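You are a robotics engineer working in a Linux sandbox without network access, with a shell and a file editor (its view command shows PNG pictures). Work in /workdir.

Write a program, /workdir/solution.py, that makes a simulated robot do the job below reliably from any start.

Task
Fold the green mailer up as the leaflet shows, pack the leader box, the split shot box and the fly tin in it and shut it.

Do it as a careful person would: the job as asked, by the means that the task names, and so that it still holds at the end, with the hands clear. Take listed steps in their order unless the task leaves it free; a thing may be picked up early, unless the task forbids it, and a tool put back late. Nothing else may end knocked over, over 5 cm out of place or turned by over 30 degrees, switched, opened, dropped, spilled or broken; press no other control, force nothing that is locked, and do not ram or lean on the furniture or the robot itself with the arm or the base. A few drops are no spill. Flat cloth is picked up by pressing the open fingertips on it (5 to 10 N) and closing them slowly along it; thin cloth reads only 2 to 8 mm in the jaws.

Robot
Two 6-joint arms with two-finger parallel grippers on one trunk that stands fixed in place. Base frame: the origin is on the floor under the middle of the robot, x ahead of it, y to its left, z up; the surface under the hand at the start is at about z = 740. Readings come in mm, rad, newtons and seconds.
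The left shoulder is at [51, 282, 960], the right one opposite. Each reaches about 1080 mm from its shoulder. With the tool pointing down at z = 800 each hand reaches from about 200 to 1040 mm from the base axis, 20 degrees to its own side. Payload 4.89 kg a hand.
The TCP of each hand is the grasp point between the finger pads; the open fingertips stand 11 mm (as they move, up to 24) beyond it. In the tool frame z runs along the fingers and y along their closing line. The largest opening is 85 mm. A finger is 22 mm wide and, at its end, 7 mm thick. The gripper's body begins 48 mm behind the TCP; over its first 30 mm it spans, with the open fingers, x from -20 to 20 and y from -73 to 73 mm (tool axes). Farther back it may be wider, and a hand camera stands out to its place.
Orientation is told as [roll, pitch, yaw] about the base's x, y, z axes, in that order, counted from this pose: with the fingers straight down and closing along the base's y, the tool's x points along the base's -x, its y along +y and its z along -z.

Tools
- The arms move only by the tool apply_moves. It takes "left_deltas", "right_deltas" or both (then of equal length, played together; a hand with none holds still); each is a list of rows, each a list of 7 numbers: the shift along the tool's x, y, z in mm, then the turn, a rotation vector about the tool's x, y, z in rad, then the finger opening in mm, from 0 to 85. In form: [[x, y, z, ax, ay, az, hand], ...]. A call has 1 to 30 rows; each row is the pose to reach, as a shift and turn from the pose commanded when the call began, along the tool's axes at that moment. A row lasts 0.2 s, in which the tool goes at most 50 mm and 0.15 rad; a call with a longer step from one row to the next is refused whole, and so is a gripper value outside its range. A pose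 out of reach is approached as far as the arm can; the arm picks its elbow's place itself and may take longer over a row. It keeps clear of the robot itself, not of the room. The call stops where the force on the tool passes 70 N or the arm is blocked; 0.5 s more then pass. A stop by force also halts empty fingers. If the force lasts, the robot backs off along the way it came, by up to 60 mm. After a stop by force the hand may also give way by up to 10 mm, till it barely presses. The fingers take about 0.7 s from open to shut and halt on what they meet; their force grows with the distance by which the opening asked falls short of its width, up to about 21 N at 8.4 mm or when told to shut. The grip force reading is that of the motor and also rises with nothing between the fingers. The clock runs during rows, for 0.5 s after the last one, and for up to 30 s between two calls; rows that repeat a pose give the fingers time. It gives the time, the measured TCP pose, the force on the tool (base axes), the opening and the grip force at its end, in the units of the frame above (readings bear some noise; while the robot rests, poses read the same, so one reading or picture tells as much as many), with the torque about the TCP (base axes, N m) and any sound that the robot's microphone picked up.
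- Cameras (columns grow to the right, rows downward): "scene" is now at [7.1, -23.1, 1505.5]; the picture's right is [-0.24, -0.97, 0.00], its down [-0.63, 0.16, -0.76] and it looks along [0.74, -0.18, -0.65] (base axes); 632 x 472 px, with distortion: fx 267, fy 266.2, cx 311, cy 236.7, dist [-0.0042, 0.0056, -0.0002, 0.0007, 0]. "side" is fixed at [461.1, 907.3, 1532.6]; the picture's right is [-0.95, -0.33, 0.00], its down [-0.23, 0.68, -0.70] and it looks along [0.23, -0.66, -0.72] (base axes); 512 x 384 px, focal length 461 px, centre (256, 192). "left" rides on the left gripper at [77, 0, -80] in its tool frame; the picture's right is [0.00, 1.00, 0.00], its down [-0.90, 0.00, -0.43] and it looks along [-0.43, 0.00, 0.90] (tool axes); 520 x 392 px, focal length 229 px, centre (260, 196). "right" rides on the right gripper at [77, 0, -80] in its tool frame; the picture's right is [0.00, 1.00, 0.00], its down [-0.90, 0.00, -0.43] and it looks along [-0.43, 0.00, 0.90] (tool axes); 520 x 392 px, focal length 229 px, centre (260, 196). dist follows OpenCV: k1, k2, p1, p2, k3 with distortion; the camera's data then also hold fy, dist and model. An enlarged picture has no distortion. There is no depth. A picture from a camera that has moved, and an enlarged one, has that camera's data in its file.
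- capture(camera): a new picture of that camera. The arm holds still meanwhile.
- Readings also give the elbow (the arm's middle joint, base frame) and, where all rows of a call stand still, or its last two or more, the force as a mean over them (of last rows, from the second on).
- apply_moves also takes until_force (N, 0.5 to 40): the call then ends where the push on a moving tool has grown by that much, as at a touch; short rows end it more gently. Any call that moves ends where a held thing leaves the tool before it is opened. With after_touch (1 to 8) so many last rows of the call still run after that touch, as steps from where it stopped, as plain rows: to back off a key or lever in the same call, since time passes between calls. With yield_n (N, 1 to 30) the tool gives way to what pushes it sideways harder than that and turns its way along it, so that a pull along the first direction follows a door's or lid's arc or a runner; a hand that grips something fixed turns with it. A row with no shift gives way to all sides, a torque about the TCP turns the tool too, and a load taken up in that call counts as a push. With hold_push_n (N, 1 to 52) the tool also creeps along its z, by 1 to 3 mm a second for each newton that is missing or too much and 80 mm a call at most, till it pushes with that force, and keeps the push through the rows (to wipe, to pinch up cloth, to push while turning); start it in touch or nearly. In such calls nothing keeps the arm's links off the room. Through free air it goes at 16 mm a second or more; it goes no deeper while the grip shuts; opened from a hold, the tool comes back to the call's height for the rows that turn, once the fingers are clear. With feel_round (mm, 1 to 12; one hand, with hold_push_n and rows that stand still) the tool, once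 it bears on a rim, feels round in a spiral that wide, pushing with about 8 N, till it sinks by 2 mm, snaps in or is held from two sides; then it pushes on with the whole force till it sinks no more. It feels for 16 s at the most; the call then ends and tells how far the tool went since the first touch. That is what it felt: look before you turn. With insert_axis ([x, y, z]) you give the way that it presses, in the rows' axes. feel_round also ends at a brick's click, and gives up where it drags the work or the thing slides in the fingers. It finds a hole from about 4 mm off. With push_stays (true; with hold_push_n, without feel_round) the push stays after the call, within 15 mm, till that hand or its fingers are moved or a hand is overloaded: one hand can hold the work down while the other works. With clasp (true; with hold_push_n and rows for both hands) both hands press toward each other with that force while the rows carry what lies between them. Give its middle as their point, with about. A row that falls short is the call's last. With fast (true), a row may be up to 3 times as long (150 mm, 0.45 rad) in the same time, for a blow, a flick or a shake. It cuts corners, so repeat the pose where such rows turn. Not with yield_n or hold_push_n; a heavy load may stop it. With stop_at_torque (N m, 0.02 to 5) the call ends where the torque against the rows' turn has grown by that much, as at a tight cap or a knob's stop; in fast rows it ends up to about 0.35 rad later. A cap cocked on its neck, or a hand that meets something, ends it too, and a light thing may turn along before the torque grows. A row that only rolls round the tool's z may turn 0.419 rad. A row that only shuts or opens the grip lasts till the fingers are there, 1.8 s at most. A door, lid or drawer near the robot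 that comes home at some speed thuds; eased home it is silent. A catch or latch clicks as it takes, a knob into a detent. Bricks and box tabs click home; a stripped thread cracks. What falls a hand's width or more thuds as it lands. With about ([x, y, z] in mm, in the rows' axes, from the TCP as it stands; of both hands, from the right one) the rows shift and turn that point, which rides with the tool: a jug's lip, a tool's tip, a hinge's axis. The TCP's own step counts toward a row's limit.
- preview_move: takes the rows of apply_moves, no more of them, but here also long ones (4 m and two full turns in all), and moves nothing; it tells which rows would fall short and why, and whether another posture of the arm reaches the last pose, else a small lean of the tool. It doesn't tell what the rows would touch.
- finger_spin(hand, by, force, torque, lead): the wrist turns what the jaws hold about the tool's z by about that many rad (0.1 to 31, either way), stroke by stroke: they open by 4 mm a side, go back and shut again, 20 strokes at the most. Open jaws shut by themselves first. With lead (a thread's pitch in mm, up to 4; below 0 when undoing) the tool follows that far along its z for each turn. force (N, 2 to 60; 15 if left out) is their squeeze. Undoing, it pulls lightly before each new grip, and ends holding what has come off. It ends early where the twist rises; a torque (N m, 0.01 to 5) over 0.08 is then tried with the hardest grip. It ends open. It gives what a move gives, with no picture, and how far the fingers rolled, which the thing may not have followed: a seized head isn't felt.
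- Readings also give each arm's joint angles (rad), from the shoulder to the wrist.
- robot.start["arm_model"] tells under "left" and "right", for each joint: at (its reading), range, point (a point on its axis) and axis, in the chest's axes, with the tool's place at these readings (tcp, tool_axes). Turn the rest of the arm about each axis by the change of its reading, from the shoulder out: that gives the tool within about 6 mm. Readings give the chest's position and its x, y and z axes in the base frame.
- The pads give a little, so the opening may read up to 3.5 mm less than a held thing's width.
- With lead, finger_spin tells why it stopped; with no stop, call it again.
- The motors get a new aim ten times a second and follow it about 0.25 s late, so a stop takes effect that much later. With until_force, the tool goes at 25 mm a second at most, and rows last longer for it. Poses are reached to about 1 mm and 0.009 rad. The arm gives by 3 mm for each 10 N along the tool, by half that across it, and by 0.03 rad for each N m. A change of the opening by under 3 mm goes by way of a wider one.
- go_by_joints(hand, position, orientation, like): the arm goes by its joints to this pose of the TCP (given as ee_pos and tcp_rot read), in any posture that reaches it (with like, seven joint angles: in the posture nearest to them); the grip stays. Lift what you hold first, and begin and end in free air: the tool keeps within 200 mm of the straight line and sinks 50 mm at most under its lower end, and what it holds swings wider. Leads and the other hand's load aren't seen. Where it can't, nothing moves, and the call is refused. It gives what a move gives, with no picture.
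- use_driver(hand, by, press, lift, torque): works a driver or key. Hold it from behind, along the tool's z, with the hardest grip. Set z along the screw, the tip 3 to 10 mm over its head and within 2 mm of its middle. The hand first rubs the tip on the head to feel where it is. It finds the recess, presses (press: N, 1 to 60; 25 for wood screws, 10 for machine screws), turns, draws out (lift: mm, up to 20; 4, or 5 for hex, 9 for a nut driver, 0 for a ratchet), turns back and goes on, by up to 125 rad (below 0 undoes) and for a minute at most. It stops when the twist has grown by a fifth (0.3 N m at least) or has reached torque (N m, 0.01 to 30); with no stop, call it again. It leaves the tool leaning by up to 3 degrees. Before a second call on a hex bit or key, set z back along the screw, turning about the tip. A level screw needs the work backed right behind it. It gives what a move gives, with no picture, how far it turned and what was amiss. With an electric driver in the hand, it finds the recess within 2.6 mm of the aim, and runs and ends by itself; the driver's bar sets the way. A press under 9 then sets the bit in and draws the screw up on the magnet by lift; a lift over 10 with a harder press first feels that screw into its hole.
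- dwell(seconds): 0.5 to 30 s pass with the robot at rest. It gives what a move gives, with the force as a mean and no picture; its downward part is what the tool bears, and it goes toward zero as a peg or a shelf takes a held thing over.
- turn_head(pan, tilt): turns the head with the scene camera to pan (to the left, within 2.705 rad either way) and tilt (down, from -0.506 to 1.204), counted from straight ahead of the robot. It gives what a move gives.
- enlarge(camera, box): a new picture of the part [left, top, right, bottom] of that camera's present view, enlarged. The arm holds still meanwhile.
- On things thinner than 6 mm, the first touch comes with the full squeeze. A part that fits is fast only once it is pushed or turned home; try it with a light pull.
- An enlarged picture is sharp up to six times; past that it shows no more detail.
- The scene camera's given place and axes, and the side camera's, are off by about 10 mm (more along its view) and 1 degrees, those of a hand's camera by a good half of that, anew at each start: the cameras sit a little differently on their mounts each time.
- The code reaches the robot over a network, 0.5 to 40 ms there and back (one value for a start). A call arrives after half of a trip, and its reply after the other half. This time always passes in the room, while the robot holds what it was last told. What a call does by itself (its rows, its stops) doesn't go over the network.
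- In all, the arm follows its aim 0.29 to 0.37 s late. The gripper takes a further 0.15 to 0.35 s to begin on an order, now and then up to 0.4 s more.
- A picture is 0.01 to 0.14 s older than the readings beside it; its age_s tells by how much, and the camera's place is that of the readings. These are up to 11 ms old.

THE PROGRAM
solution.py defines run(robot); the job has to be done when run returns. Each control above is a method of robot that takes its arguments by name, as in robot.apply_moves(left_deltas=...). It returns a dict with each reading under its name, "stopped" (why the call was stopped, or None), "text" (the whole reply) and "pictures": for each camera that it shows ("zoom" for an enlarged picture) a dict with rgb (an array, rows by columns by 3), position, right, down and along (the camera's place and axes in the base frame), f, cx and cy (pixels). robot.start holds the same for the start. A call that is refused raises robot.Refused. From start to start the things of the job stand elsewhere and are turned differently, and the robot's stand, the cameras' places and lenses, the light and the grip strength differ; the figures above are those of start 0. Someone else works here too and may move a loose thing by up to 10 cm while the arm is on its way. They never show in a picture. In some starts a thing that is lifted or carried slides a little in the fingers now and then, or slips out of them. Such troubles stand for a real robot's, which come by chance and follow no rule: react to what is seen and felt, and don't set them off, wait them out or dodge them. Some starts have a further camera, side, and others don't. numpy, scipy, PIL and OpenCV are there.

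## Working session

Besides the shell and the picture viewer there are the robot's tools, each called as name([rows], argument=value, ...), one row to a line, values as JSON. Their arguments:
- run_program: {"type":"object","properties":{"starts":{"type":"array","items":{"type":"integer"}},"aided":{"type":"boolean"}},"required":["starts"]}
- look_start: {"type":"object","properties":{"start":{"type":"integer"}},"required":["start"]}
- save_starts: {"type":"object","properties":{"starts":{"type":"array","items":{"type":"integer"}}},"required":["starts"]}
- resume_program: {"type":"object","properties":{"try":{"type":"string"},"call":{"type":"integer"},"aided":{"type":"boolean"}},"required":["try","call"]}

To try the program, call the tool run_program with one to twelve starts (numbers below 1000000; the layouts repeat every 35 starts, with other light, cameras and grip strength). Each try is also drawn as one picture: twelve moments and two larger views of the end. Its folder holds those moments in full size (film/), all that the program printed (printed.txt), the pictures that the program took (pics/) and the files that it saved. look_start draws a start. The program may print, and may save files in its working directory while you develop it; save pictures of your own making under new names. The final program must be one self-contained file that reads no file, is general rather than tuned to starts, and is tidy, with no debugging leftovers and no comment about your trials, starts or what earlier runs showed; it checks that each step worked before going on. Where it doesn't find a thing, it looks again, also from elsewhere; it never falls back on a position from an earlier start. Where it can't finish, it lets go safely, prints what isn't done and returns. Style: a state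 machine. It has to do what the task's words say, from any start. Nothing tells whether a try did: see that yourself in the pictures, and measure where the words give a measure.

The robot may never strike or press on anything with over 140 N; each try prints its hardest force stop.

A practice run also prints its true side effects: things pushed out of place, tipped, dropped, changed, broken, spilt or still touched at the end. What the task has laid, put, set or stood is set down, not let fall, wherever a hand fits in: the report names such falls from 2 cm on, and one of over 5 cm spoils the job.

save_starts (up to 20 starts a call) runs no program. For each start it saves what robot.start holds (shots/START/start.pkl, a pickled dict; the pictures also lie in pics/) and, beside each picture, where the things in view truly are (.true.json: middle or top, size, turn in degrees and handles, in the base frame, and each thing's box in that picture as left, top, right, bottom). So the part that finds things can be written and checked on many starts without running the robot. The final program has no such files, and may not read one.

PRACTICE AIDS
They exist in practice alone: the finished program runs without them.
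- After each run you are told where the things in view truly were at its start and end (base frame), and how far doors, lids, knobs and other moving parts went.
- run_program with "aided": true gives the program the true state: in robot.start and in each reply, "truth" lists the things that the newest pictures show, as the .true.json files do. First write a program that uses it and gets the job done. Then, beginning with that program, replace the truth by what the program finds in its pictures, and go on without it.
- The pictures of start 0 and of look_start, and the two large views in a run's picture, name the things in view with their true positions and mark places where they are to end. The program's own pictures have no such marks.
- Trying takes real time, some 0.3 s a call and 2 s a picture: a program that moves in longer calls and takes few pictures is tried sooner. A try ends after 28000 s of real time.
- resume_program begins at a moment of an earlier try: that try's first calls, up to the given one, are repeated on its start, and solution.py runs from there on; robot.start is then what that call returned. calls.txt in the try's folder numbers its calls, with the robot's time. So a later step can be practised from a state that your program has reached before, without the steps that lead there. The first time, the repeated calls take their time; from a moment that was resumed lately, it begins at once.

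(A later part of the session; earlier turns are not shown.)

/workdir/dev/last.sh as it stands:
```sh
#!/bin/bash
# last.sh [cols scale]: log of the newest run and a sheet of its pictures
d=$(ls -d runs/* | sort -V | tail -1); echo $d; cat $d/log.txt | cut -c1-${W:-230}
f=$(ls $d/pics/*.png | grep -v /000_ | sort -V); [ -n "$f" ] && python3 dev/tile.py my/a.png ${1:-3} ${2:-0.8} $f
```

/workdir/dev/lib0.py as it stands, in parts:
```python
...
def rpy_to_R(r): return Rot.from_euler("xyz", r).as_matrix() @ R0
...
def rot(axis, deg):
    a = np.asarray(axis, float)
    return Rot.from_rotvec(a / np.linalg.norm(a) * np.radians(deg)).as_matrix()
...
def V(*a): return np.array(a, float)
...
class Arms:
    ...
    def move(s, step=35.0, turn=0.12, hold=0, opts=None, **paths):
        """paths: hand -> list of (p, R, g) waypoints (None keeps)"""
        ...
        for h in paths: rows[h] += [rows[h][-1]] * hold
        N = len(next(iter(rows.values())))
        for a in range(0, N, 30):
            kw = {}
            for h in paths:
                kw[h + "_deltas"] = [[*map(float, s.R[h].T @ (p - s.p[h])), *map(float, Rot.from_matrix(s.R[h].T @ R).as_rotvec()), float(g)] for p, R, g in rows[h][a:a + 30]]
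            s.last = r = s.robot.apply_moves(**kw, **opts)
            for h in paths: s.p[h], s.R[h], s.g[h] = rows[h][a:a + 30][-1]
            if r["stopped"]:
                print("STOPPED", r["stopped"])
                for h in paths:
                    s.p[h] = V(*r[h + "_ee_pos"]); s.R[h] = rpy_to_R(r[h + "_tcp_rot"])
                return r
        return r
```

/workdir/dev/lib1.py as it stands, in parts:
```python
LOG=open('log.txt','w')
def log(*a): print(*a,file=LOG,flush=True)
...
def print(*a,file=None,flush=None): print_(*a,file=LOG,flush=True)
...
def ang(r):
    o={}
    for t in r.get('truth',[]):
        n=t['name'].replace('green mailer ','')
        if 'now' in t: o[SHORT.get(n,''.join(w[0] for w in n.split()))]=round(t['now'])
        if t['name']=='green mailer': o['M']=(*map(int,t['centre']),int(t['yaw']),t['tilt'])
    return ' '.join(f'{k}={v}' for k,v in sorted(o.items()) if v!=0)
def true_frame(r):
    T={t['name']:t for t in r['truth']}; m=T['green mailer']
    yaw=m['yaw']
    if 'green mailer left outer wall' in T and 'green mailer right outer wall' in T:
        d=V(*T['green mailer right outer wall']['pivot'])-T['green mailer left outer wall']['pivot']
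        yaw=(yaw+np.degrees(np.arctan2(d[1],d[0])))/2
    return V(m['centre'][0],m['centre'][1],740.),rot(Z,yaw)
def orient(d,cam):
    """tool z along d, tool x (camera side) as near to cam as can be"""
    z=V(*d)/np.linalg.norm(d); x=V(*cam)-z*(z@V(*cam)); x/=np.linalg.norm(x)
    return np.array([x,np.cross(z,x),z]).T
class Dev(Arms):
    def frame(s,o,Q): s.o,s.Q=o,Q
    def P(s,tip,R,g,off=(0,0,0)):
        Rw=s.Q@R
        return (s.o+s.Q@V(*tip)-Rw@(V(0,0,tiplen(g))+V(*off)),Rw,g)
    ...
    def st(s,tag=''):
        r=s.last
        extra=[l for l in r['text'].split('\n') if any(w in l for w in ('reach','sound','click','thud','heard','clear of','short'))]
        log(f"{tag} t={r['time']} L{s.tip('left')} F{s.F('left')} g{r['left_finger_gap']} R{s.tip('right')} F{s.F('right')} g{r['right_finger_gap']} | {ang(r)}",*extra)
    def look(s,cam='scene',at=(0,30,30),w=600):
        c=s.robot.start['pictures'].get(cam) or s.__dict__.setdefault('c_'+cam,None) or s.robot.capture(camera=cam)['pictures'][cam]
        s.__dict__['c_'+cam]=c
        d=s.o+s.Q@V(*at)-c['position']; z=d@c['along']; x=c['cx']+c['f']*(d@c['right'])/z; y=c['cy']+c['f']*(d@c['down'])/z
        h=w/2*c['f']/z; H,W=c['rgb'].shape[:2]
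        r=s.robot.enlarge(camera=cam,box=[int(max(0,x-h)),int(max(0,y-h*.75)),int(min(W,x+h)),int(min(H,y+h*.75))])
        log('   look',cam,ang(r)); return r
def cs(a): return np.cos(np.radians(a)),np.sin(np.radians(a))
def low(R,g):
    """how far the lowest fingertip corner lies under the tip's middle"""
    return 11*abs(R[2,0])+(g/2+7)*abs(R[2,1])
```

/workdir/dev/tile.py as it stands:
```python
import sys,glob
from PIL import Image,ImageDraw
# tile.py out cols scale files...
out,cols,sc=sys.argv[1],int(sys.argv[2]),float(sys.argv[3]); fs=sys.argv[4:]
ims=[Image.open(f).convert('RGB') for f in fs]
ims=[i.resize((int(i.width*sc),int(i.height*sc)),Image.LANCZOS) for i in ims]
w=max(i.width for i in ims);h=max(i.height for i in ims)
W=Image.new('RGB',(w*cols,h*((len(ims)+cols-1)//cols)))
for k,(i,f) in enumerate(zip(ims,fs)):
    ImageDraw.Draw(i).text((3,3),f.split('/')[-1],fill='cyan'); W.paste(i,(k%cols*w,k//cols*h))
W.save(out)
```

```bash
cd /workdir; W=400 dev/last.sh 2 1
```

```text
runs/008_start0
above t=2.1 L[ -25.4 -131.6   59.9] F[-0.2  0.3  0.2] g0.0 R[323.   29.1 281. ] F[-0.3 -0.   0.4] g85.4 | M=(633, 69, 741, -98, 0)
above t=5.2 L[ -25.6 -131.7   59.9] F[0.4 0.1 0. ] g0.0 R[-10.5  20.4  99.3] F[-0.2  0.5  0.3] g60.4 | M=(633, 69, 741, -98, 0)
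near t=6.5 L[ -25.4 -131.8    8.5] F[-0.6  0.3 -0.4] g0.0 R[-9.4 20.8 14.3] F[ 0.7  0.4 -1. ] g60.1 | M=(633, 69, 741, -98, 0)
hold t=9.0 L[ -25.2 -132.4    0.7] F[-0.6 -0.4 -0.1] g0.0 R[-10.4  20.5   8.3] F[ 1.7 -5.7 28.2] g63.9 | M=(633, 69, 741, -98, 0)
touch t=12.3 L[ -25.4 -125.4    0. ] F[ 0.4 -0.4  0.8] g0.0 R[-10.4  20.7   8.4] F[ 2.6 -5.6 26.5] g64.2 | M=(633, 69, 741, -98, 0)
touch t=13.6 L[ -25.3 -124.9    0. ] F[-0.1 -7.3  2.1] g0.0 R[-10.4  20.8   8.4] F[ 1.8 -3.3 27.1] g64.2 | M=(633, 69, 741, -98, 0)
touch t=15.0 L[ -25.7 -124.4    0. ] F[ 0.2 -9.7  3.6] g0.0 R[-10.8  21.4   8.1] F[ 2.5 -2.8 25.5] g64.2 | M=(634, 69, 741, -98, 0)
touch t=16.8 L[ -25.8 -123.6    0.1] F[ -1.6 -11.8   5.6] g0.0 R[-10.2  22.6   8.3] F[ 2.6 -1.9 26.5] g63.7 | M=(635, 69, 741, -98, 0)
a2 t=17.7 L[ -25.8 -123.2    0.1] F[ -1.9 -10.7   0. ] g0.0 R[-10.2  22.9   8.3] F[ 2.7 -0.5 26.8] g63.7 | M=(635, 69, 741, -98, 0)
a4 t=18.6 L[ -25.8 -122.9    2.3] F[-1.9 -9.7 -1.9] g0.0 R[-10.2  23.    8.3] F[ 2.  -1.6 27.4] g64.0 | F=2 M=(635, 69, 741, -98, 0)
a6 t=19.6 L[ -25.7 -122.9    3.6] F[ -2.2 -10.3  -0.6] g0.0 R[-10.3  23.1   8.3] F[ 2.2 -0.5 26.5] g64.0 | F=3 M=(635, 69, 741, -98, 0)
a8 t=20.5 L[ -25.7 -122.6    5.4] F[ -1.4 -10.5   0.6] g0.0 R[-10.5  23.1   8.4] F[ 2.4 -1.7 26.8] g64.0 | F=5 M=(635, 69, 741, -98, 0)
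a10 t=21.4 L[ -26.  -122.4    6.4] F[ -2.2 -11.1  -1.3] g0.0 R[-10.5  23.1   8.4] F[ 2.9  0.3 26.2] g64.0 | F=6 M=(636, 69, 741, -98, 0)
a15 t=22.6 L[ -25.9 -121.5   11.6] F[-1.5 -8.  -1.6] g0.0 R[-10.5  23.2   8.4] F[ 2.9 -0.4 26.7] g64.0 | F=10 M=(636, 69, 741, -98, 0)
a20 t=23.7 L[ -25.6 -120.2   16.9] F[ -2.5 -10.4  -1.8] g0.0 R[-10.4  23.5   8.4] F[ 0.9  0.5 26.8] g64.0 | F=15 M=(636, 69, 741, -98, 0)
a30 t=25.2 L[ -26.  -116.5   25.8] F[ -2.1 -12.    0. ] g0.0 R[-10.1  24.    8.4] F[-0.2  2.2 26.2] g64.0 | F=24 M=(636, 69, 741, -98, 0)
a40 t=26.7 L[ -26.1 -110.9   36. ] F[ -3.3 -14.    5.1] g0.0 R[-10.   24.3   8.4] F[ 1.5  3.8 25.5] g64.0 | F=34 M=(637, 69, 741, -98, 0)
a50 t=28.1 L[ -25.7 -105.3   42.5] F[ -3.  -18.2  11.9] g0.0 R[-10.   24.9   8. ] F[ 1.3  4.8 24.7] g64.4 | F=42 M=(637, 69, 741, -98, 0)
a60 t=29.4 L[-25.6 -98.   49.2] F[ -1.3 -22.7  20.9] g0.0 R[-9.9 25.3  8. ] F[-0.3  5.3 24.3] g64.4 | F=51 M=(638, 69, 741, -98, 0)
a70 t=30.7 L[-25.2 -83.5  44.4] F[-1.1 -4.1  2.2] g0.0 R[-9.9 25.3  7.9] F[ 0.3  5.3 27.1] g64.4 | F=67 M=(638, 69, 741, -98, 0)
a80 t=32.2 L[-25.2 -73.6  43.1] F[ 0.3 -4.1  2.4] g0.0 R[-9.9 25.3  8. ] F[ 0.7  4.3 25.9] g64.4 | F=76 M=(638, 69, 741, -98, 0)
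a90 t=33.8 L[-25.5 -63.6  40.7] F[-0.8 -2.9  1.3] g0.0 R[-9.9 25.3  8. ] F[ 0.3  3.8 25.5] g64.4 | F=86 M=(638, 69, 741, -98, 0)
   look scene F=86 M=(638, 69, 741, -98, 0)
   look side F=86 M=(638, 69, 741, -98, 0)
free t=36.8 L[ -25.9 -149.7   44.3] F[0.  0.4 0. ] g0.0 R[-9.9 25.2  8. ] F[ 0.2  3.2 25.6] g64.4 | F=42 M=(638, 69, 741, -98, 0)
dwell t=38.3 L[ -25.9 -149.7   44.3] F[-0.5  0.3 -0.2] g0.0 R[-9.9 25.2  8. ] F[ 1.   3.6 25.5] g64.4 | F=42 M=(638, 69, 741, -98, 0)
dwell t=41.9 L[ -25.9 -149.6   44.3] F[ 1.2  0.6 -0.7] g0.0 R[-9.9 25.2  8. ] F[ 0.5  3.5 25.9] g64.4 | F=42 M=(638, 69, 741, -98, 0)
dwell t=52.4 L[ -25.9 -149.7   44.3] F[-0.4 -0.1  0.3] g0.0 R[-9.9 25.1  8. ] F[ 1.   4.5 26.6] g64.4 | F=42 M=(638, 69, 741, -98, 0)
   look side F=42 M=(638, 69, 741, -98, 0)
```

View /workdir/my/a.png

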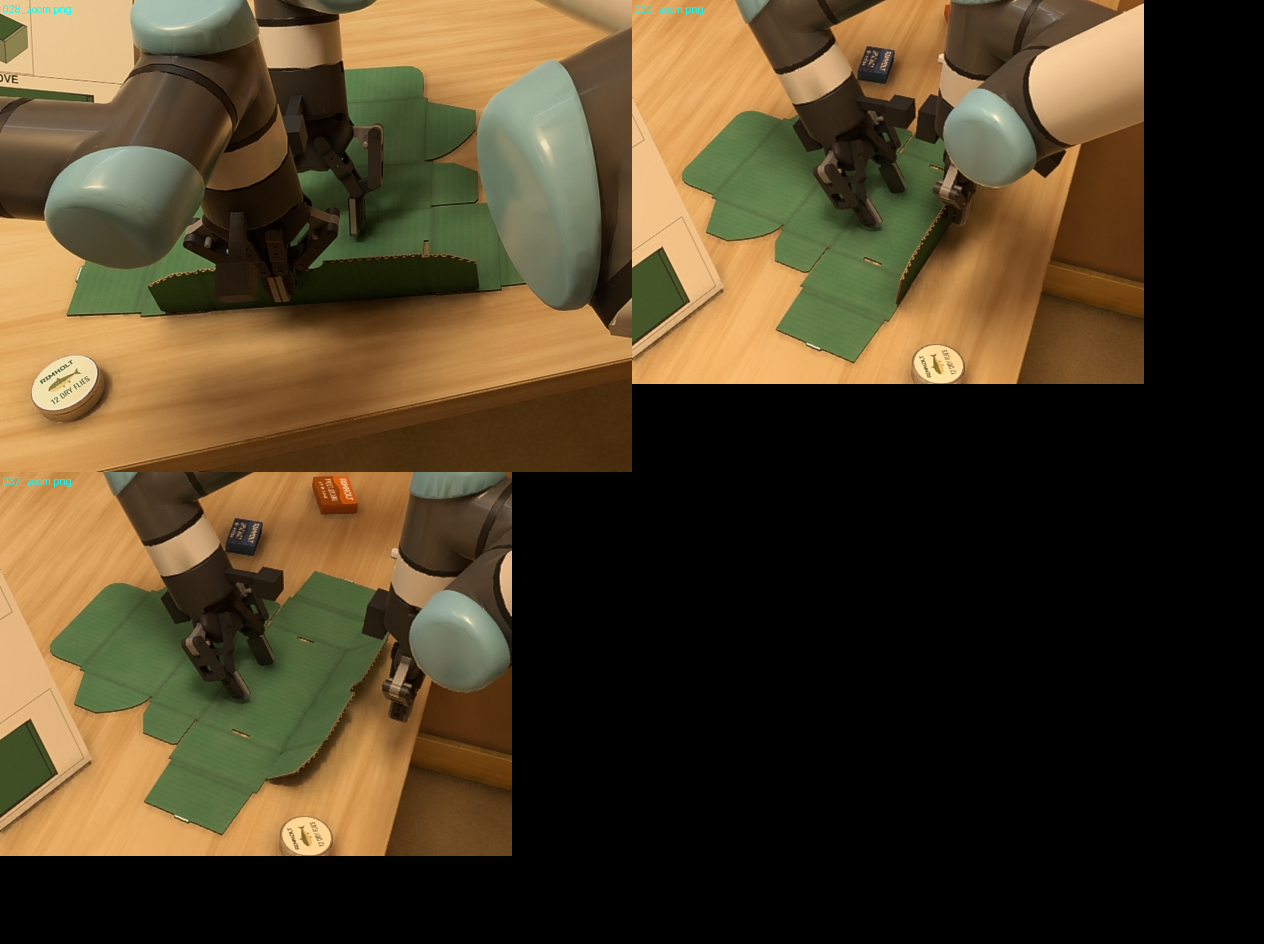

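```bash
cd /workdir; tail -3 runs/008_start0/calls.txt; cat > dev/e3.py <<'E'
def run(robot):
    A=Dev(robot); A.frame(*true_frame(robot.start)); P=A.P
    A.move(right=[(A.p['right']+V(0,0,40),None,0)])
    Rr=orient((-.5,-.2,-1),(1,-.3,0)); Rl=orient((0,0.3,-1),(0,-1,0)); z=low(Rr,0)
    A.move(right=[P((50,32,30),Rr,0)],left=[P((-60,-130,25),Rl,0)]); A.st('above')
    A.move(right=[P((50,32,z-8),Rr,0)],step=5); A.st('hold')
    def at(a,r=48):
        c,s=cs(a); return P((-60,-51.7-r*c-1.5*s,1.3+r*s-1.5*c),Rl,0,off=(-11,0,0))
    for top,wait in ((70,0),(86,20),(100,0),(115,0),(130,0),(130,20),(145,0),(160,0),(172,0),(172,20)):
        A.move(left=[at(a) for a in np.linspace(30,top,12)],hold=1); A.st(f'top{top}')
        if wait: A.last=robot.dwell(seconds=wait); A.st('dwell')
        A.move(left=[at(a) for a in np.linspace(top,30,12)],hold=1); log('     free',ang(A.last))
    A.last=robot.dwell(seconds=30); A.st('dwell')
    A.look('side')
E
cat dev/lib0.py dev/lib1.py dev/e3.py > solution.py
```

```text
27 41.9 s dwell
28 52.4 s dwell
29 52.5 s enlarge
```

resume_program(try="008_start0", call=29, aided=true)

```text
start 0: the program ran to its end; ended at 219 s after 29 calls; force stops 0; side effects: order box is still touched; picture: runs/009_start0/film.png
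truly, at the start (base frame, mm): green mailer middle [633.0, 69.0, 741.0], turned -98.0 degrees; leader box middle [667.0, -347.0, 748.0], turned 115.0 degrees; green mailer inside top [637.0, 69.0, 743.0], turned -98.0 degrees; split shot box middle [759.0, -198.0, 748.0], turned 96.0 degrees; fly tin middle [543.0, 287.0, 749.0], turned -57.0 degrees; green mailer left front ear middle [569.0, 197.0, 741.0], turned to -0.0 degrees (shut 90.0, open 0.0); green mailer left wall top middle [656.0, 232.0, 741.0], turned to -0.0 degrees (shut 90.0, open 0.0); green mailer left inner wall middle [661.0, 266.0, 741.0], turned to -0.0 degrees (shut 90.0, open 0.0); green mailer left outer wall middle [651.0, 198.0, 741.0], turned to -0.0 degrees (shut 90.0, open 0.0); green mailer front wall middle [551.0, 81.0, 741.0], turned to 0.0 degrees (shut 90.0, open 0.0); green mailer left back ear middle [730.0, 174.0, 741.0], turned to 0.0 degrees (shut 90.0, open 0.0); green mailer right inner wall middle [605.0, -128.0, 741.0], turned to -0.0 degrees (shut 90.0, open 0.0); green mailer right wall top middle [610.0, -94.0, 741.0], turned to -0.0 degrees (shut 90.0, open 0.0); green mailer back wall middle [715.0, 57.0, 741.0], turned to -0.0 degrees (shut 90.0, open 0.0); green mailer right outer wall middle [615.0, -59.0, 741.0], turned to -0.0 degrees (shut 90.0, open 0.0); green mailer right back ear middle [697.0, -59.0, 741.0], turned to 0.0 degrees (shut 90.0, open 0.0)
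truly, at the end (base frame, mm): green mailer middle [644.0, 71.0, 741.0], turned -103.0 degrees; leader box middle [667.0, -347.0, 748.0], turned 115.0 degrees; green mailer inside top [648.0, 70.0, 743.0], turned -103.0 degrees; split shot box middle [759.0, -198.0, 748.0], turned 96.0 degrees; fly tin middle [543.0, 287.0, 749.0], turned -57.0 degrees; green mailer right back ear middle [698.0, -62.0, 742.0], turned to 0.0 degrees (shut 90.0, open 0.0); green mailer back wall middle [725.0, 52.0, 742.0], turned to 0.1 degrees (shut 90.0, open 0.0); green mailer right outer wall middle [615.0, -56.0, 742.0], turned to 0.0 degrees (shut 90.0, open 0.0); green mailer left front ear middle [607.0, 194.0, 773.0], turned to -41.5 degrees (shut 90.0, open 0.0); green mailer front wall middle [597.0, 81.0, 773.0], turned to 95.6 degrees (shut 90.0, open 0.0); green mailer right front ear middle [557.0, -24.0, 773.0], turned to -41.5 degrees (shut 90.0, open 0.0); green mailer right wall top middle [608.0, -90.0, 742.0], turned to -0.0 degrees (shut 90.0, open 0.0); green mailer right lid wing middle [780.0, -73.0, 742.0], turned to 0.0 degrees (shut 90.0, open 0.0); green mailer lid middle [805.0, 34.0, 742.0], turned to -0.1 degrees (shut 90.0, open 0.0); green mailer right inner wall middle [600.0, -123.0, 742.0], turned to -0.0 degrees (shut 90.0, open 0.0); green mailer left outer wall middle [673.0, 197.0, 742.0], turned to 0.0 degrees (shut 90.0, open 0.0)
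truly, parts that move: green mailer left front ear turns from 90 (shut) to 0 (open) degrees: -0 at the start, -72.9 to -0 on the way, -41.5 at the end; green mailer left wall top turns from 90 (shut) to 0 (open) degrees: -0 at the start, -0 to -0 on the way, -0 at the end; green mailer left inner wall turns from 90 (shut) to 0 (open) degrees: -0 at the start, -0 to -0 on the way, -0 at the end; green mailer left outer wall turns from 90 (shut) to 0 (open) degrees: -0 at the start, -0 to 0.3 on the way, 0 at the end; green mailer front wall turns from 90 (shut) to 0 (open) degrees: 0 at the start, 0 to 159.4 on the way, 95.6 at the end; green mailer left back ear turns from 90 (shut) to 0 (open) degrees: 0 at the start, 0 to 0 on the way, 0 at the end; green mailer right inner wall turns from 90 (shut) to 0 (open) degrees: -0 at the start, -0 to -0 on the way, -0 at the end; green mailer right wall top turns from 90 (shut) to 0 (open) degrees: -0 at the start, -0 to -0 on the way, -0 at the end
```

```bash
cd /workdir; W=400 dev/last.sh 2 1
```

```text
runs/009_start0
STOPPED stopped in row 2 (right hand): the held thing left the tool; the commanded pose is now the measured one
above t=57.9 L[ -59.9 -130.    25. ] F[ 0.8  0.2 -0.9] g0.0 R[49.7 31.9 30.5] F[ 0.5 -0.   0.8] g0.1 | F=42 M=(637, 69, 742, -98, 0)
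hold t=60.2 L[ -59.5 -130.4   25.4] F[-1.1  1.1  0.1] g0.0 R[49.9 31.8  6.7] F[ 2.6 -4.8 18.7] g0.1 | F=42 M=(637, 69, 741, -98, 0)
top70 t=63.6 L[-59.9 -80.9  43.3] F[-1.1 -2.3 -0.8] g0.0 R[49.8 32.5  6.7] F[ 1.  -1.5 17.2] g0.1 | F=69 M=(638, 69, 741, -99, 0)
     free F=42 M=(639, 69, 741, -99, 0)
top86 t=70.2 L[-60.1 -68.5  46.9] F[-0.1 -3.   0. ] g0.0 R[49.6 33.5  6.8] F[ 0.1  0.4 16.6] g0.1 | F=78 M=(641, 70, 741, -101, 0)
dwell t=90.8 L[-60.4 -67.9  46.5] F[-2.  -2.9 -1.1] g0.0 R[49.6 33.7  6.8] F[ 1.2  0.9 16.8] g0.1 | F=78 M=(641, 70, 742, -101, 0)
     free F=42 M=(641, 70, 741, -101, 0)
top100 t=97.4 L[-60.6 -57.   46.7] F[ 0.4 -3.3  0.8] g0.0 R[49.2 34.5  6.7] F[-1.1  3.2 15.1] g0.1 | F=86 M=(644, 71, 741, -102, 0)
     free F=45 M=(644, 71, 741, -102, 0)
top115 t=104.1 L[-60.  -44.   43.9] F[ 1.  -3.5  1. ] g0.0 R[49.3 34.4  6.7] F[-0.3  3.9 15.9] g0.1 | F=102 M=(644, 71, 741, -102, 0)
     free F=51 M=(644, 71, 741, -102, 0)
top130 t=110.8 L[-59.6 -33.4  38.1] F[ 0.9 -3.6  3.3] g0.0 R[49.3 34.4  6.7] F[-1.1  2.4 15.9] g0.1 | F=117 M=(644, 71, 741, -102, 0)
     free F=60 M=(644, 71, 741, -102, 0)
top130 t=117.4 L[-59.4 -32.8  37.6] F[-0.4 -1.9  3.8] g0.0 R[49.3 34.3  6.7] F[-0.8  3.  16.2] g0.1 | F=118 M=(644, 71, 741, -102, 0)
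dwell t=137.9 L[-59.5 -32.7  37.3] F[-1.  -1.6  2.7] g0.0 R[49.3 34.2  6.7] F[-0.7  3.  16.9] g0.1 | F=118 M=(644, 71, 741, -102, 0)
     free F=70 M=(644, 71, 741, -102, 0)
top145 t=144.6 L[-59.1 -24.1  29.7] F[ 1.1 -1.1  3.4] g0.0 R[49.4 34.2  6.7] F[ 0.1  1.7 16.4] g0.1 | F=133 M=(644, 71, 741, -103, 0)
     free F=74 M=(644, 71, 741, -103, 0)
top160 t=151.3 L[-59.5 -18.7  23.7] F[ 0.4 -8.2 15.1] g0.0 R[49.4 34.2  6.7] F[-0.5  2.5 15.3] g0.1 | F=144 M=(644, 71, 741, -103, 0) lfe=-19 rfe=-19
     free F=79 M=(644, 71, 741, -103, 0) lfe=-7 rfe=-7
top172 t=157.9 L[-58.8 -16.1  18.5] F[  0.3 -10.4  24.5] g0.0 R[49.4 34.2  6.7] F[-1.1  3.5 14.8] g0.1 | F=152 M=(644, 71, 741, -103, 0) lfe=-42 rfe=-42
     free F=84 M=(644, 71, 741, -103, 0) lfe=-30 rfe=-30
top172 t=164.6 L[-59.1 -15.7  13.5] F[ 0.7 -4.8 13.8] g0.0 R[49.4 34.1  6.7] F[-1.1  2.8 16.1] g0.1 | F=159 M=(644, 71, 741, -103, 0) lfe=-70 rfe=-70
dwell t=185.1 L[-59.3 -15.3  13.1] F[ 2.2 -4.1 12.6] g0.0 R[49.4 34.1  6.7] F[-1.   1.9 16.4] g0.1 | F=159 M=(644, 71, 741, -103, 0) lfe=-73 rfe=-73
     free F=96 M=(644, 71, 741, -103, 0) lfe=-42 rfe=-42
dwell t=219.0 L[ -59.2 -105.1   21.9] F[ 0.5 -0.2  0.5] g0.0 R[49.4 34.   6.6] F[ 0.1  1.  16.7] g0.1 | F=96 M=(644, 71, 741, -103, 0) lfe=-42 rfe=-42
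   look side F=96 M=(644, 71, 741, -103, 0) lfe=-42 rfe=-42
```

```bash
cd /workdir; python3 - <<'E'
s=open('dev/lib0.py').read()
s=s.replace('''            if r["stopped"]:
                print("STOPPED", r["stopped"])
                for h in paths:
                    s.p[h] = V(*r[h + "_ee_pos"]); s.R[h] = rpy_to_R(r[h + "_tcp_rot"])
                return r''','''            if r["stopped"]:
                print("STOPPED", r["stopped"])
                for h in paths:
                    s.p[h] = V(*r[h + "_ee_pos"]); s.R[h] = rpy_to_R(r[h + "_tcp_rot"])
                if "held thing" in r["stopped"]:
                    import re
                    m = re.search(r"row (\\d+)", r["stopped"]); k = min(N - 1, a + int(m.group(1)) - 1) if m else min(N - 1, a + 29)
                    return s.move(step=step, turn=turn, opts=opts, **{h: rows[h][k:] for h in paths})
                return r''')
open('dev/lib0.py','w').write(s)
s=open('dev/lib1.py').read()
s=s.replace("t={r['time']} L","t={r['time']}/{time.time()-T0:.0f} L").replace("LOG=open","T0=time.time()\nLOG=open")
open('dev/lib1.py','w').write(s)
E
cat > dev/e3.py <<'E'
def run(robot):
    A=Dev(robot); A.frame(*true_frame(robot.start)); P=A.P
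    Rr=orient((0,-.65,-1),(0,-1,0)); Rl=orient((0,0,-1),(0,-1,0)); z=low(Rr,70)
    A.move(left=[P((-25,-132,60),Rl,0)])
    A.move(right=[P((-10,35,100),Rr,70)])
    A.move(right=[P((-10,35,15),Rr,70)],left=[P((-25,-132,8),Rl,0)])
    A.move(right=[P((-10,35,z-10),Rr,70)],left=[P((-25,-129,0.),Rl,0)],step=6,hold=1); A.st('hold')
    def at(a,r,tilt,t=1.5):
        c,s=cs(a); return P((-25,-51.7-r*c-t*s,1.3+r*s-t*c),rot(X,tilt)@Rl,0,off=(-11,0,0))
    A.move(left=[at(0,57.5,0)],step=3,hold=1); A.st('touch')
    A.move(left=[at(a,57.5,0) for a in range(3,31,3)]); A.st('30')
    A.move(left=[at(a,np.interp(a,[30,50,80],[57.5,57.5,50]),np.interp(a,[30,80],[0,20]),np.interp(a,[30,50,65,80],[1.5,1.5,1.5,1.5])) for a in range(35,81,5)]); A.st('80')
    for top,wait in ((90,0),(132,0),(132,5),(132,10),(132,20),(132,30),(132,60)):
        A.move(left=[at(a,50,20) for a in np.linspace(60,top,6)]); A.st(f'top{top}')
        while wait>0: A.last=robot.dwell(seconds=min(30,wait)); wait-=30
        a=ang(A.last)
        A.move(left=[at(a,50,20) for a in np.linspace(top,40,6)]); log('    ',a,'free',ang(A.last))
E
cat dev/lib0.py dev/lib1.py dev/e3.py > solution.py
```

```text
(no output)
```

run_program(starts=[0,14,20], aided=true)

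```text
start 0: the program ran to its end; ended at 171 s after 27 calls; force stops 0; side effects: order box is still touched; picture: runs/010_start0/film.png
truly, at the start (base frame, mm): green mailer middle [633.0, 69.0, 741.0], turned -98.0 degrees; leader box middle [667.0, -347.0, 748.0], turned 115.0 degrees; green mailer inside top [637.0, 69.0, 743.0], turned -98.0 degrees; split shot box middle [759.0, -198.0, 748.0], turned 96.0 degrees; fly tin middle [543.0, 287.0, 749.0], turned -57.0 degrees; green mailer left front ear middle [569.0, 197.0, 741.0], turned to -0.0 degrees (shut 90.0, open 0.0); green mailer left wall top middle [656.0, 232.0, 741.0], turned to -0.0 degrees (shut 90.0, open 0.0); green mailer left inner wall middle [661.0, 266.0, 741.0], turned to -0.0 degrees (shut 90.0, open 0.0); green mailer left outer wall middle [651.0, 198.0, 741.0], turned to -0.0 degrees (shut 90.0, open 0.0); green mailer front wall middle [551.0, 81.0, 741.0], turned to 0.0 degrees (shut 90.0, open 0.0); green mailer left back ear middle [730.0, 174.0, 741.0], turned to 0.0 degrees (shut 90.0, open 0.0); green mailer right inner wall middle [605.0, -128.0, 741.0], turned to -0.0 degrees (shut 90.0, open 0.0); green mailer right wall top middle [610.0, -94.0, 741.0], turned to -0.0 degrees (shut 90.0, open 0.0); green mailer back wall middle [715.0, 57.0, 741.0], turned to -0.0 degrees (shut 90.0, open 0.0); green mailer right outer wall middle [615.0, -59.0, 741.0], turned to -0.0 degrees (shut 90.0, open 0.0); green mailer right back ear middle [697.0, -59.0, 741.0], turned to 0.0 degrees (shut 90.0, open 0.0)
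truly, at the end (base frame, mm): green mailer middle [638.0, 69.0, 741.0], turned -98.0 degrees; green mailer inside top [642.0, 69.0, 743.0], turned -98.0 degrees; split shot box middle [759.0, -198.0, 748.0], turned 96.0 degrees; fly tin middle [543.0, 287.0, 749.0], turned -57.0 degrees; green mailer back wall middle [720.0, 57.0, 742.0], turned to 0.1 degrees (shut 90.0, open 0.0); green mailer front wall middle [557.0, 81.0, 748.0], turned to 12.4 degrees (shut 90.0, open 0.0); green mailer left front ear middle [575.0, 197.0, 748.0], turned to -0.0 degrees (shut 90.0, open 0.0); green mailer left back ear middle [736.0, 174.0, 742.0], turned to 0.3 degrees (shut 90.0, open 0.0); green mailer lid middle [801.0, 46.0, 742.0], turned to -0.1 degrees (shut 90.0, open 0.0); green mailer left outer wall middle [657.0, 198.0, 742.0], turned to 0.7 degrees (shut 90.0, open 0.0); green mailer right back ear middle [702.0, -59.0, 742.0], turned to 0.1 degrees (shut 90.0, open 0.0); green mailer right outer wall middle [619.0, -59.0, 742.0], turned to 0.7 degrees (shut 90.0, open 0.0); green mailer right front ear middle [541.0, -35.0, 748.0], turned to -0.0 degrees (shut 90.0, open 0.0); green mailer left lid wing middle [816.0, 155.0, 742.0], turned to 0.1 degrees (shut 90.0, open 0.0); green mailer left wall top middle [662.0, 233.0, 742.0], turned to -0.1 degrees (shut 90.0, open 0.0); green mailer right lid wing middle [785.0, -63.0, 742.0], turned to 0.0 degrees (shut 90.0, open 0.0)
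truly, parts that move: green mailer left front ear turns from 90 (shut) to 0 (open) degrees: -0 at the start, -0 to -0 on the way, -0 at the end; green mailer left wall top turns from 90 (shut) to 0 (open) degrees: -0 at the start, -0.1 to -0 on the way, -0.1 at the end; green mailer left inner wall turns from 90 (shut) to 0 (open) degrees: -0 at the start, -0 to -0 on the way, -0 at the end; green mailer left outer wall turns from 90 (shut) to 0 (open) degrees: -0 at the start, -0 to 0.9 on the way, 0.7 at the end; green mailer front wall turns from 90 (shut) to 0 (open) degrees: 0 at the start, 0 to 12.5 on the way, 12.4 at the end; green mailer left back ear turns from 90 (shut) to 0 (open) degrees: 0 at the start, 0 to 0.4 on the way, 0.3 at the end; green mailer right inner wall turns from 90 (shut) to 0 (open) degrees: -0 at the start, -0 to -0 on the way, -0 at the end; green mailer right wall top turns from 90 (shut) to 0 (open) degrees: -0 at the start, -0 to -0 on the way, -0 at the end

start 14: the program ran to its end; ended at 171 s after 27 calls; force stops 0; side effects: order box is still touched; picture: runs/010_start14/film.png
truly, at the start (base frame, mm): green mailer middle [564.0, -38.0, 741.0], turned -91.0 degrees; leader box middle [702.0, -238.0, 748.0], turned -26.0 degrees; green mailer inside top [568.0, -38.0, 743.0], turned -91.0 degrees; split shot box middle [647.0, -340.0, 748.0], turned 49.0 degrees; fly tin middle [546.0, 331.0, 749.0], turned 174.0 degrees; green mailer left inner wall middle [567.0, 161.0, 741.0], turned to -0.0 degrees (shut 90.0, open 0.0); green mailer left back ear middle [648.0, 79.0, 741.0], turned to 0.0 degrees (shut 90.0, open 0.0); green mailer left wall top middle [567.0, 127.0, 741.0],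 turned to -0.0 degrees (shut 90.0, open 0.0); green mailer left lid wing middle [730.0, 70.0, 741.0], turned to 0.0 degrees (shut 90.0, open 0.0); green mailer left outer wall middle [566.0, 92.0, 741.0], turned to -0.0 degrees (shut 90.0, open 0.0); mailer leaflet middle [969.0, 310.0, 873.0], turned -97.0 degrees; green mailer left front ear middle [484.0, 81.0, 741.0], turned to -0.0 degrees (shut 90.0, open 0.0); green mailer back wall middle [648.0, -39.0, 741.0], turned to -0.0 degrees (shut 90.0, open 0.0); green mailer lid middle [729.0, -40.0, 741.0], turned to -0.0 degrees (shut 90.0, open 0.0); green mailer tuck flap middle [807.0, -41.0, 741.0], turned to -0.0 degrees (shut 90.0, open 0.0); green mailer right inner wall middle [562.0, -237.0, 741.0], turned to -0.0 degrees (shut 90.0, open 0.0)
truly, at the end (base frame, mm): green mailer middle [569.0, -38.0, 741.0], turned -91.0 degrees; leader box middle [702.0, -238.0, 748.0], turned -26.0 degrees; green mailer inside top [573.0, -38.0, 743.0], turned -91.0 degrees; split shot box middle [647.0, -340.0, 748.0], turned 49.0 degrees; fly tin middle [546.0, 331.0, 749.0], turned 174.0 degrees; green mailer back wall middle [652.0, -40.0, 742.0], turned to 0.2 degrees (shut 90.0, open 0.0); green mailer front wall middle [509.0, -37.0, 772.0], turned to 75.7 degrees (shut 90.0, open 0.0); green mailer left front ear middle [512.0, 81.0, 771.0], turned to 0.0 degrees (shut 90.0, open 0.0); green mailer left back ear middle [652.0, 78.0, 742.0], turned to 0.1 degrees (shut 90.0, open 0.0); green mailer lid middle [733.0, -41.0, 742.0], turned to -0.2 degrees (shut 90.0, open 0.0); green mailer left outer wall middle [571.0, 92.0, 742.0], turned to 0.4 degrees (shut 90.0, open 0.0); green mailer right back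 ear middle [648.0, -157.0, 742.0], turned to 0.1 degrees (shut 90.0, open 0.0); green mailer right outer wall middle [566.0, -168.0, 742.0], turned to 0.4 degrees (shut 90.0, open 0.0); green mailer right front ear middle [507.0, -154.0, 771.0], turned to 0.0 degrees (shut 90.0, open 0.0); green mailer left lid wing middle [735.0, 69.0, 742.0], turned to -0.0 degrees (shut 90.0, open 0.0); green mailer left wall top middle [572.0, 127.0, 742.0], turned to -0.0 degrees (shut 90.0, open 0.0)
truly, parts that move: green mailer left inner wall turns from 90 (shut) to 0 (open) degrees: -0 at the start, -0 to -0 on the way, -0 at the end; green mailer left back ear turns from 90 (shut) to 0 (open) degrees: 0 at the start, 0 to 0.1 on the way, 0.1 at the end; green mailer left wall top turns from 90 (shut) to 0 (open) degrees: -0 at the start, -0 to -0 on the way, -0 at the end; green mailer left lid wing turns from 90 (shut) to 0 (open) degrees: 0 at the start, 0 to 0 on the way, -0 at the end; green mailer left outer wall turns from 90 (shut) to 0 (open) degrees: -0 at the start, -0 to 1.1 on the way, 0.4 at the end; green mailer left front ear turns from 90 (shut) to 0 (open) degrees: -0 at the start, -0 to -0 on the way, 0 at the end; green mailer back wall turns from 90 (shut) to 0 (open) degrees: -0 at the start, -0 to 6 on the way, 0.2 at the end; green mailer lid turns from 90 (shut) to 0 (open) degrees: -0 at the start, -0.2 to -0 on the way, -0.2 at the end

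start 20: the program ran to its end; ended at 169 s after 27 calls; force stops 1, the hardest at 70 N; side effects: order box is still touched; picture: runs/010_start20/film.png
truly, at the start (base frame, mm): green mailer middle [659.0, -28.0, 741.0], turned -104.0 degrees; leader box middle [701.0, -481.0, 748.0], turned -141.0 degrees; green mailer inside top [663.0, -29.0, 743.0], turned -104.0 degrees; split shot box middle [759.0, -265.0, 748.0], turned -18.0 degrees; fly tin middle [783.0, 213.0, 749.0], turned 15.0 degrees; green mailer right inner wall middle [613.0, -222.0, 741.0], turned to -0.0 degrees (shut 90.0, open 0.0); green mailer right wall top middle [621.0, -189.0, 741.0], turned to -0.0 degrees (shut 90.0, open 0.0); green mailer right outer wall middle [629.0, -155.0, 741.0], turned to -0.0 degrees (shut 90.0, open 0.0); green mailer right front ear middle [552.0, -123.0, 741.0], turned to -0.0 degrees (shut 90.0, open 0.0); green mailer right back ear middle [711.0, -162.0, 741.0], turned to 0.0 degrees (shut 90.0, open 0.0); green mailer left front ear middle [607.0, 105.0, 741.0], turned to -0.0 degrees (shut 90.0, open 0.0); green mailer left wall top middle [698.0, 132.0, 741.0], turned to -0.0 degrees (shut 90.0, open 0.0); green mailer left inner wall middle [706.0, 165.0, 741.0], turned to -0.0 degrees (shut 90.0, open 0.0); green mailer left outer wall middle [689.0, 98.0, 741.0], turned to -0.0 degrees (shut 90.0, open 0.0); green mailer right lid wing middle [793.0, -174.0, 741.0], turned to 0.0 degrees (shut 90.0, open 0.0); green mailer front wall middle [579.0, -9.0, 741.0], turned to 0.0 degrees (shut 90.0, open 0.0)
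truly, at the end (base frame, mm): green mailer middle [678.0, -35.0, 741.0], turned -105.0 degrees; leader box middle [701.0, -481.0, 748.0], turned -141.0 degrees; green mailer inside top [682.0, -36.0, 743.0], turned -105.0 degrees; split shot box middle [759.0, -265.0, 748.0], turned -18.0 degrees; fly tin middle [783.0, 213.0, 749.0], turned 15.0 degrees; green mailer back wall middle [758.0, -57.0, 741.0], turned to 0.0 degrees (shut 90.0, open 0.0); green mailer front wall middle [599.0, -13.0, 745.0], turned to 6.6 degrees (shut 90.0, open 0.0); green mailer left front ear middle [631.0, 100.0, 745.0], turned to 0.0 degrees (shut 90.0, open 0.0); green mailer left outer wall middle [713.0, 91.0, 742.0], turned to 0.3 degrees (shut 90.0, open 0.0); green mailer left back ear middle [788.0, 57.0, 742.0], turned to 0.1 degrees (shut 90.0, open 0.0); green mailer lid middle [837.0, -79.0, 742.0], turned to -0.0 degrees (shut 90.0, open 0.0); green mailer right back ear middle [725.0, -170.0, 742.0], turned to 0.1 degrees (shut 90.0, open 0.0); green mailer right outer wall middle [643.0, -160.0, 742.0], turned to 0.3 degrees (shut 90.0, open 0.0); green mailer left wall top middle [722.0, 124.0, 742.0], turned to -0.0 degrees (shut 90.0, open 0.0); green mailer right front ear middle [568.0, -126.0, 745.0], turned to -0.0 degrees (shut 90.0, open 0.0); green mailer left lid wing middle [866.0, 27.0, 742.0], turned to 0.1 degrees (shut 90.0, open 0.0)
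truly, parts that move: green mailer right inner wall turns from 90 (shut) to 0 (open) degrees: -0 at the start, -0 to -0 on the way, -0 at the end; green mailer right wall top turns from 90 (shut) to 0 (open) degrees: -0 at the start, -0 to -0 on the way, -0 at the end; green mailer right outer wall turns from 90 (shut) to 0 (open) degrees: -0 at the start, -0 to 0.4 on the way, 0.3 at the end; green mailer right front ear turns from 90 (shut) to 0 (open) degrees: -0 at the start, -0 to -0 on the way, -0 at the end; green mailer right back ear turns from 90 (shut) to 0 (open) degrees: 0 at the start, 0 to 0.1 on the way, 0.1 at the end; green mailer left front ear turns from 90 (shut) to 0 (open) degrees: -0 at the start, -0 to -0 on the way, 0 at the end; green mailer left wall top turns from 90 (shut) to 0 (open) degrees: -0 at the start, -0 to -0 on the way, -0 at the end; green mailer left inner wall turns from 90 (shut) to 0 (open) degrees: -0 at the start, -0 to -0 on the way, -0 at the end
```

```bash
cd /workdir; for d in $(ls -d runs/* | sort -V | tail -3); do echo $d; sed 's/ R\[[^|]*|/ |/' $d/log.txt; done
```

```text
runs/010_start0
hold t=8.1/9 L[ -25.3 -129.     0.6] F[ 0.6  0.9 -0.4] g0.0 | M=(633, 69, 741, -98, 0)
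touch t=10.3/13 L[ -25.6 -122.4    0.1] F[-1.6 -7.4  0.7] g0.0 | M=(636, 69, 741, -98, 0) low=1
30 t=13.1/17 L[ -25.4 -118.3   27.4] F[ -3.9 -12.3  -0.1] g0.0 | B=6 F=10 M=(637, 69, 747, -98, 6) low=1 row=1
80 t=15.8/21 L[-24.6 -73.   47.4] F[-0.2  0.2  0.4] g0.0 | F=12 M=(639, 69, 741, -98, 0) low=1 row=1
top90 t=17.7/25 L[-24.8 -63.8  48.3] F[0.3 0.2 0.6] g0.0 | F=12 M=(639, 69, 741, -98, 0) low=1 row=1
     F=12 M=(639, 69, 741, -98, 0) low=1 row=1 free F=12 M=(639, 69, 741, -98, 0) low=1 row=1
top132 t=21.6/31 L[-25.1 -30.3  36.6] F[-0.2  0.9 -0.2] g0.0 | F=12 M=(639, 69, 741, -98, 0) low=1 row=1
     F=12 M=(639, 69, 741, -98, 0) low=1 row=1 free F=12 M=(639, 69, 741, -98, 0) low=1 row=1
top132 t=25.4/38 L[-25.1 -30.3  36.2] F[-0.4  1.1  0.1] g0.0 | F=12 M=(639, 69, 741, -98, 0) low=1 row=1
     F=12 M=(639, 69, 741, -98, 0) low=1 row=1 free F=12 M=(639, 69, 741, -98, 0) low=1 row=1
top132 t=34.8/50 L[-25.  -29.9  36. ] F[-0.3  0.1  1.4] g0.0 | F=12 M=(639, 69, 741, -98, 0) low=1 row=1
     F=12 M=(638, 69, 741, -98, 0) low=1 row=1 free F=12 M=(638, 69, 741, -98, 0) low=1 row=1
top132 t=49.2/67 L[-25.8 -30.5  36.6] F[-0.6 -1.   0.2] g0.0 | F=12 M=(638, 69, 741, -98, 0) low=1 row=1
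     F=12 M=(638, 69, 741, -98, 0) low=1 row=1 free F=12 M=(638, 69, 741, -98, 0) low=1 row=1
top132 t=73.6/96 L[-24.9 -30.4  35.9] F[0.1 0.4 0.5] g0.0 | F=12 M=(638, 69, 741, -98, 0) low=1 row=1
     F=12 M=(638, 69, 741, -98, 0) low=1 row=1 free F=12 M=(638, 69, 741, -98, 0) low=1 row=1
top132 t=108.0/137 L[-24.4 -30.6  36.4] F[ 0.2  0.  -0.4] g0.0 | F=12 M=(638, 69, 741, -98, 0) low=1 row=1
     F=12 M=(638, 69, 741, -98, 0) low=1 row=1 free F=12 M=(638, 69, 741, -98, 0) low=1 row=1
runs/010_start14
hold t=10.4/12 L[ -25.7 -129.6    0.4] F[-0.4 -0.3  0.2] g0.0 | M=(564, -38, 741, -91, 0)
touch t=11.8/15 L[ -25.1 -123.2   -1.2] F[-0.1 -6.8  0.6] g0.0 | M=(566, -38, 741, -91, 0)
30 t=14.4/19 L[ -26.4 -118.7   28.5] F[  0.4 -13.8   1.1] g0.0 | B=6 F=11 M=(568, -38, 747, -91, 6) low=1 row=1
80 t=17.0/23 L[-26.1 -74.2  47. ] F[-1.2 -4.5  2. ] g0.0 | F=73 M=(568, -38, 741, -91, 0) low=1 row=1
top90 t=18.9/27 L[-24.8 -65.2  48.9] F[-0.9 -5.3 -0.2] g0.0 | F=82 M=(568, -38, 742, -91, 0) low=1 row=1
     F=82 M=(568, -38, 742, -91, 0) low=1 row=1 free F=43 M=(568, -38, 741, -91, 0) low=1 row=1
top132 t=22.5/33 L[-24.9 -28.7  36.9] F[-2.  -2.8  2.2] g0.0 | F=128 M=(568, -38, 741, -91, 0)
     F=128 M=(568, -38, 741, -91, 0) free F=64 M=(568, -38, 741, -91, 0)
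top132 t=26.1/39 L[-25.1 -31.2  37.1] F[-1.6 -3.1  2.6] g0.0 | F=125 M=(568, -38, 741, -91, 0)
     F=125 M=(568, -38, 741, -91, 0) free F=72 M=(568, -38, 741, -91, 0)
top132 t=35.3/54 L[-24.3 -30.3  36.6] F[ 0.2 -1.6  2.2] g0.0 | F=126 M=(568, -38, 741, -91, 0)
     F=126 M=(568, -38, 741, -91, 0) free F=74 M=(568, -38, 741, -91, 0)
top132 t=49.5/73 L[-24.8 -30.8  37.3] F[-0.3 -1.9  1.9] g0.0 | F=126 M=(568, -38, 741, -91, 0)
     F=126 M=(568, -38, 741, -91, 0) free F=74 M=(568, -38, 741, -91, 0)
top132 t=73.7/104 L[-27.  -30.1  35.2] F[-0.  -3.1  0.4] g0.0 | F=128 M=(568, -38, 741, -91, 0)
     F=128 M=(569, -38, 741, -91, 0) free F=76 M=(569, -38, 741, -91, 0)
top132 t=107.8/145 L[-26.  -28.9  37.3] F[ 1.2 -2.7  1.8] g0.0 | F=128 M=(569, -38, 741, -91, 0)
     F=128 M=(569, -38, 741, -91, 0) free F=76 M=(569, -38, 741, -91, 0)
runs/010_start20
hold t=8.2/9 L[ -24.  -129.9    0.3] F[ 0.5 -0.3  0.4] g0.1 | M=(659, -28, 741, -104, 0)
STOPPED stopped in row 4 (right hand): the force on the tool passed its limit at 70 N (the readings are from after the stop); the commanded pose is now the measured one
touch t=9.5/11 L[ -25.5 -122.6    0.1] F[-0.5  0.6  3. ] g0.1 | M=(662, -29, 742, -104, 0)
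30 t=12.2/15 L[ -24.8 -117.1   27.5] F[-0.7 -7.7 -0.2] g0.1 | B=7 F=5 M=(665, -30, 748, -104, 7)
80 t=14.8/20 L[-24.2 -73.6  45.3] F[ 0.4 -0.4  0. ] g0.1 | F=6 M=(678, -35, 741, -105, 0)
top90 t=16.7/23 L[-24.2 -65.2  47.1] F[-0.6 -0.1  0.1] g0.1 | F=6 M=(678, -35, 741, -105, 0)
     F=6 M=(678, -35, 741, -105, 0) free F=6 M=(678, -35, 741, -105, 0)
top132 t=20.4/29 L[-24.2 -31.7  34.8] F[ 0.5 -0.1 -0.2] g0.1 | F=6 M=(678, -35, 741, -105, 0)
     F=6 M=(678, -35, 741, -105, 0) free F=6 M=(678, -35, 741, -105, 0)
top132 t=24.1/35 L[-25.6 -31.6  35. ] F[0.1 0.2 0.2] g0.1 | F=6 M=(678, -35, 741, -105, 0)
     F=6 M=(678, -35, 741, -105, 0) free F=6 M=(678, -35, 741, -105, 0)
top132 t=33.2/47 L[-26.4 -31.   36. ] F[-0.   0.1  0.1] g0.1 | F=6 M=(678, -35, 741, -105, 0)
     F=6 M=(678, -35, 741, -105, 0) free F=6 M=(678, -35, 741, -105, 0)
top132 t=47.4/64 L[-24.6 -31.1  35. ] F[-0.1 -0.4 -1.2] g0.1 | F=6 M=(678, -35, 741, -105, 0)
     F=6 M=(678, -35, 741, -105, 0) free F=6 M=(678, -35, 741, -105, 0)
top132 t=71.7/92 L[-25.  -29.9  35.9] F[ 0.8 -0.1 -0.4] g0.1 | F=6 M=(678, -35, 741, -105, 0)
     F=7 M=(678, -35, 741, -105, 0) free F=7 M=(678, -35, 741, -105, 0)
top132 t=106.0/132 L[-26.3 -30.2  35.7] F[-0.4 -0.5  0.5] g0.1 | F=7 M=(678, -35, 741, -105, 0)
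     F=7 M=(678, -35, 741, -105, 0) free F=7 M=(678, -35, 741, -105, 0)
```

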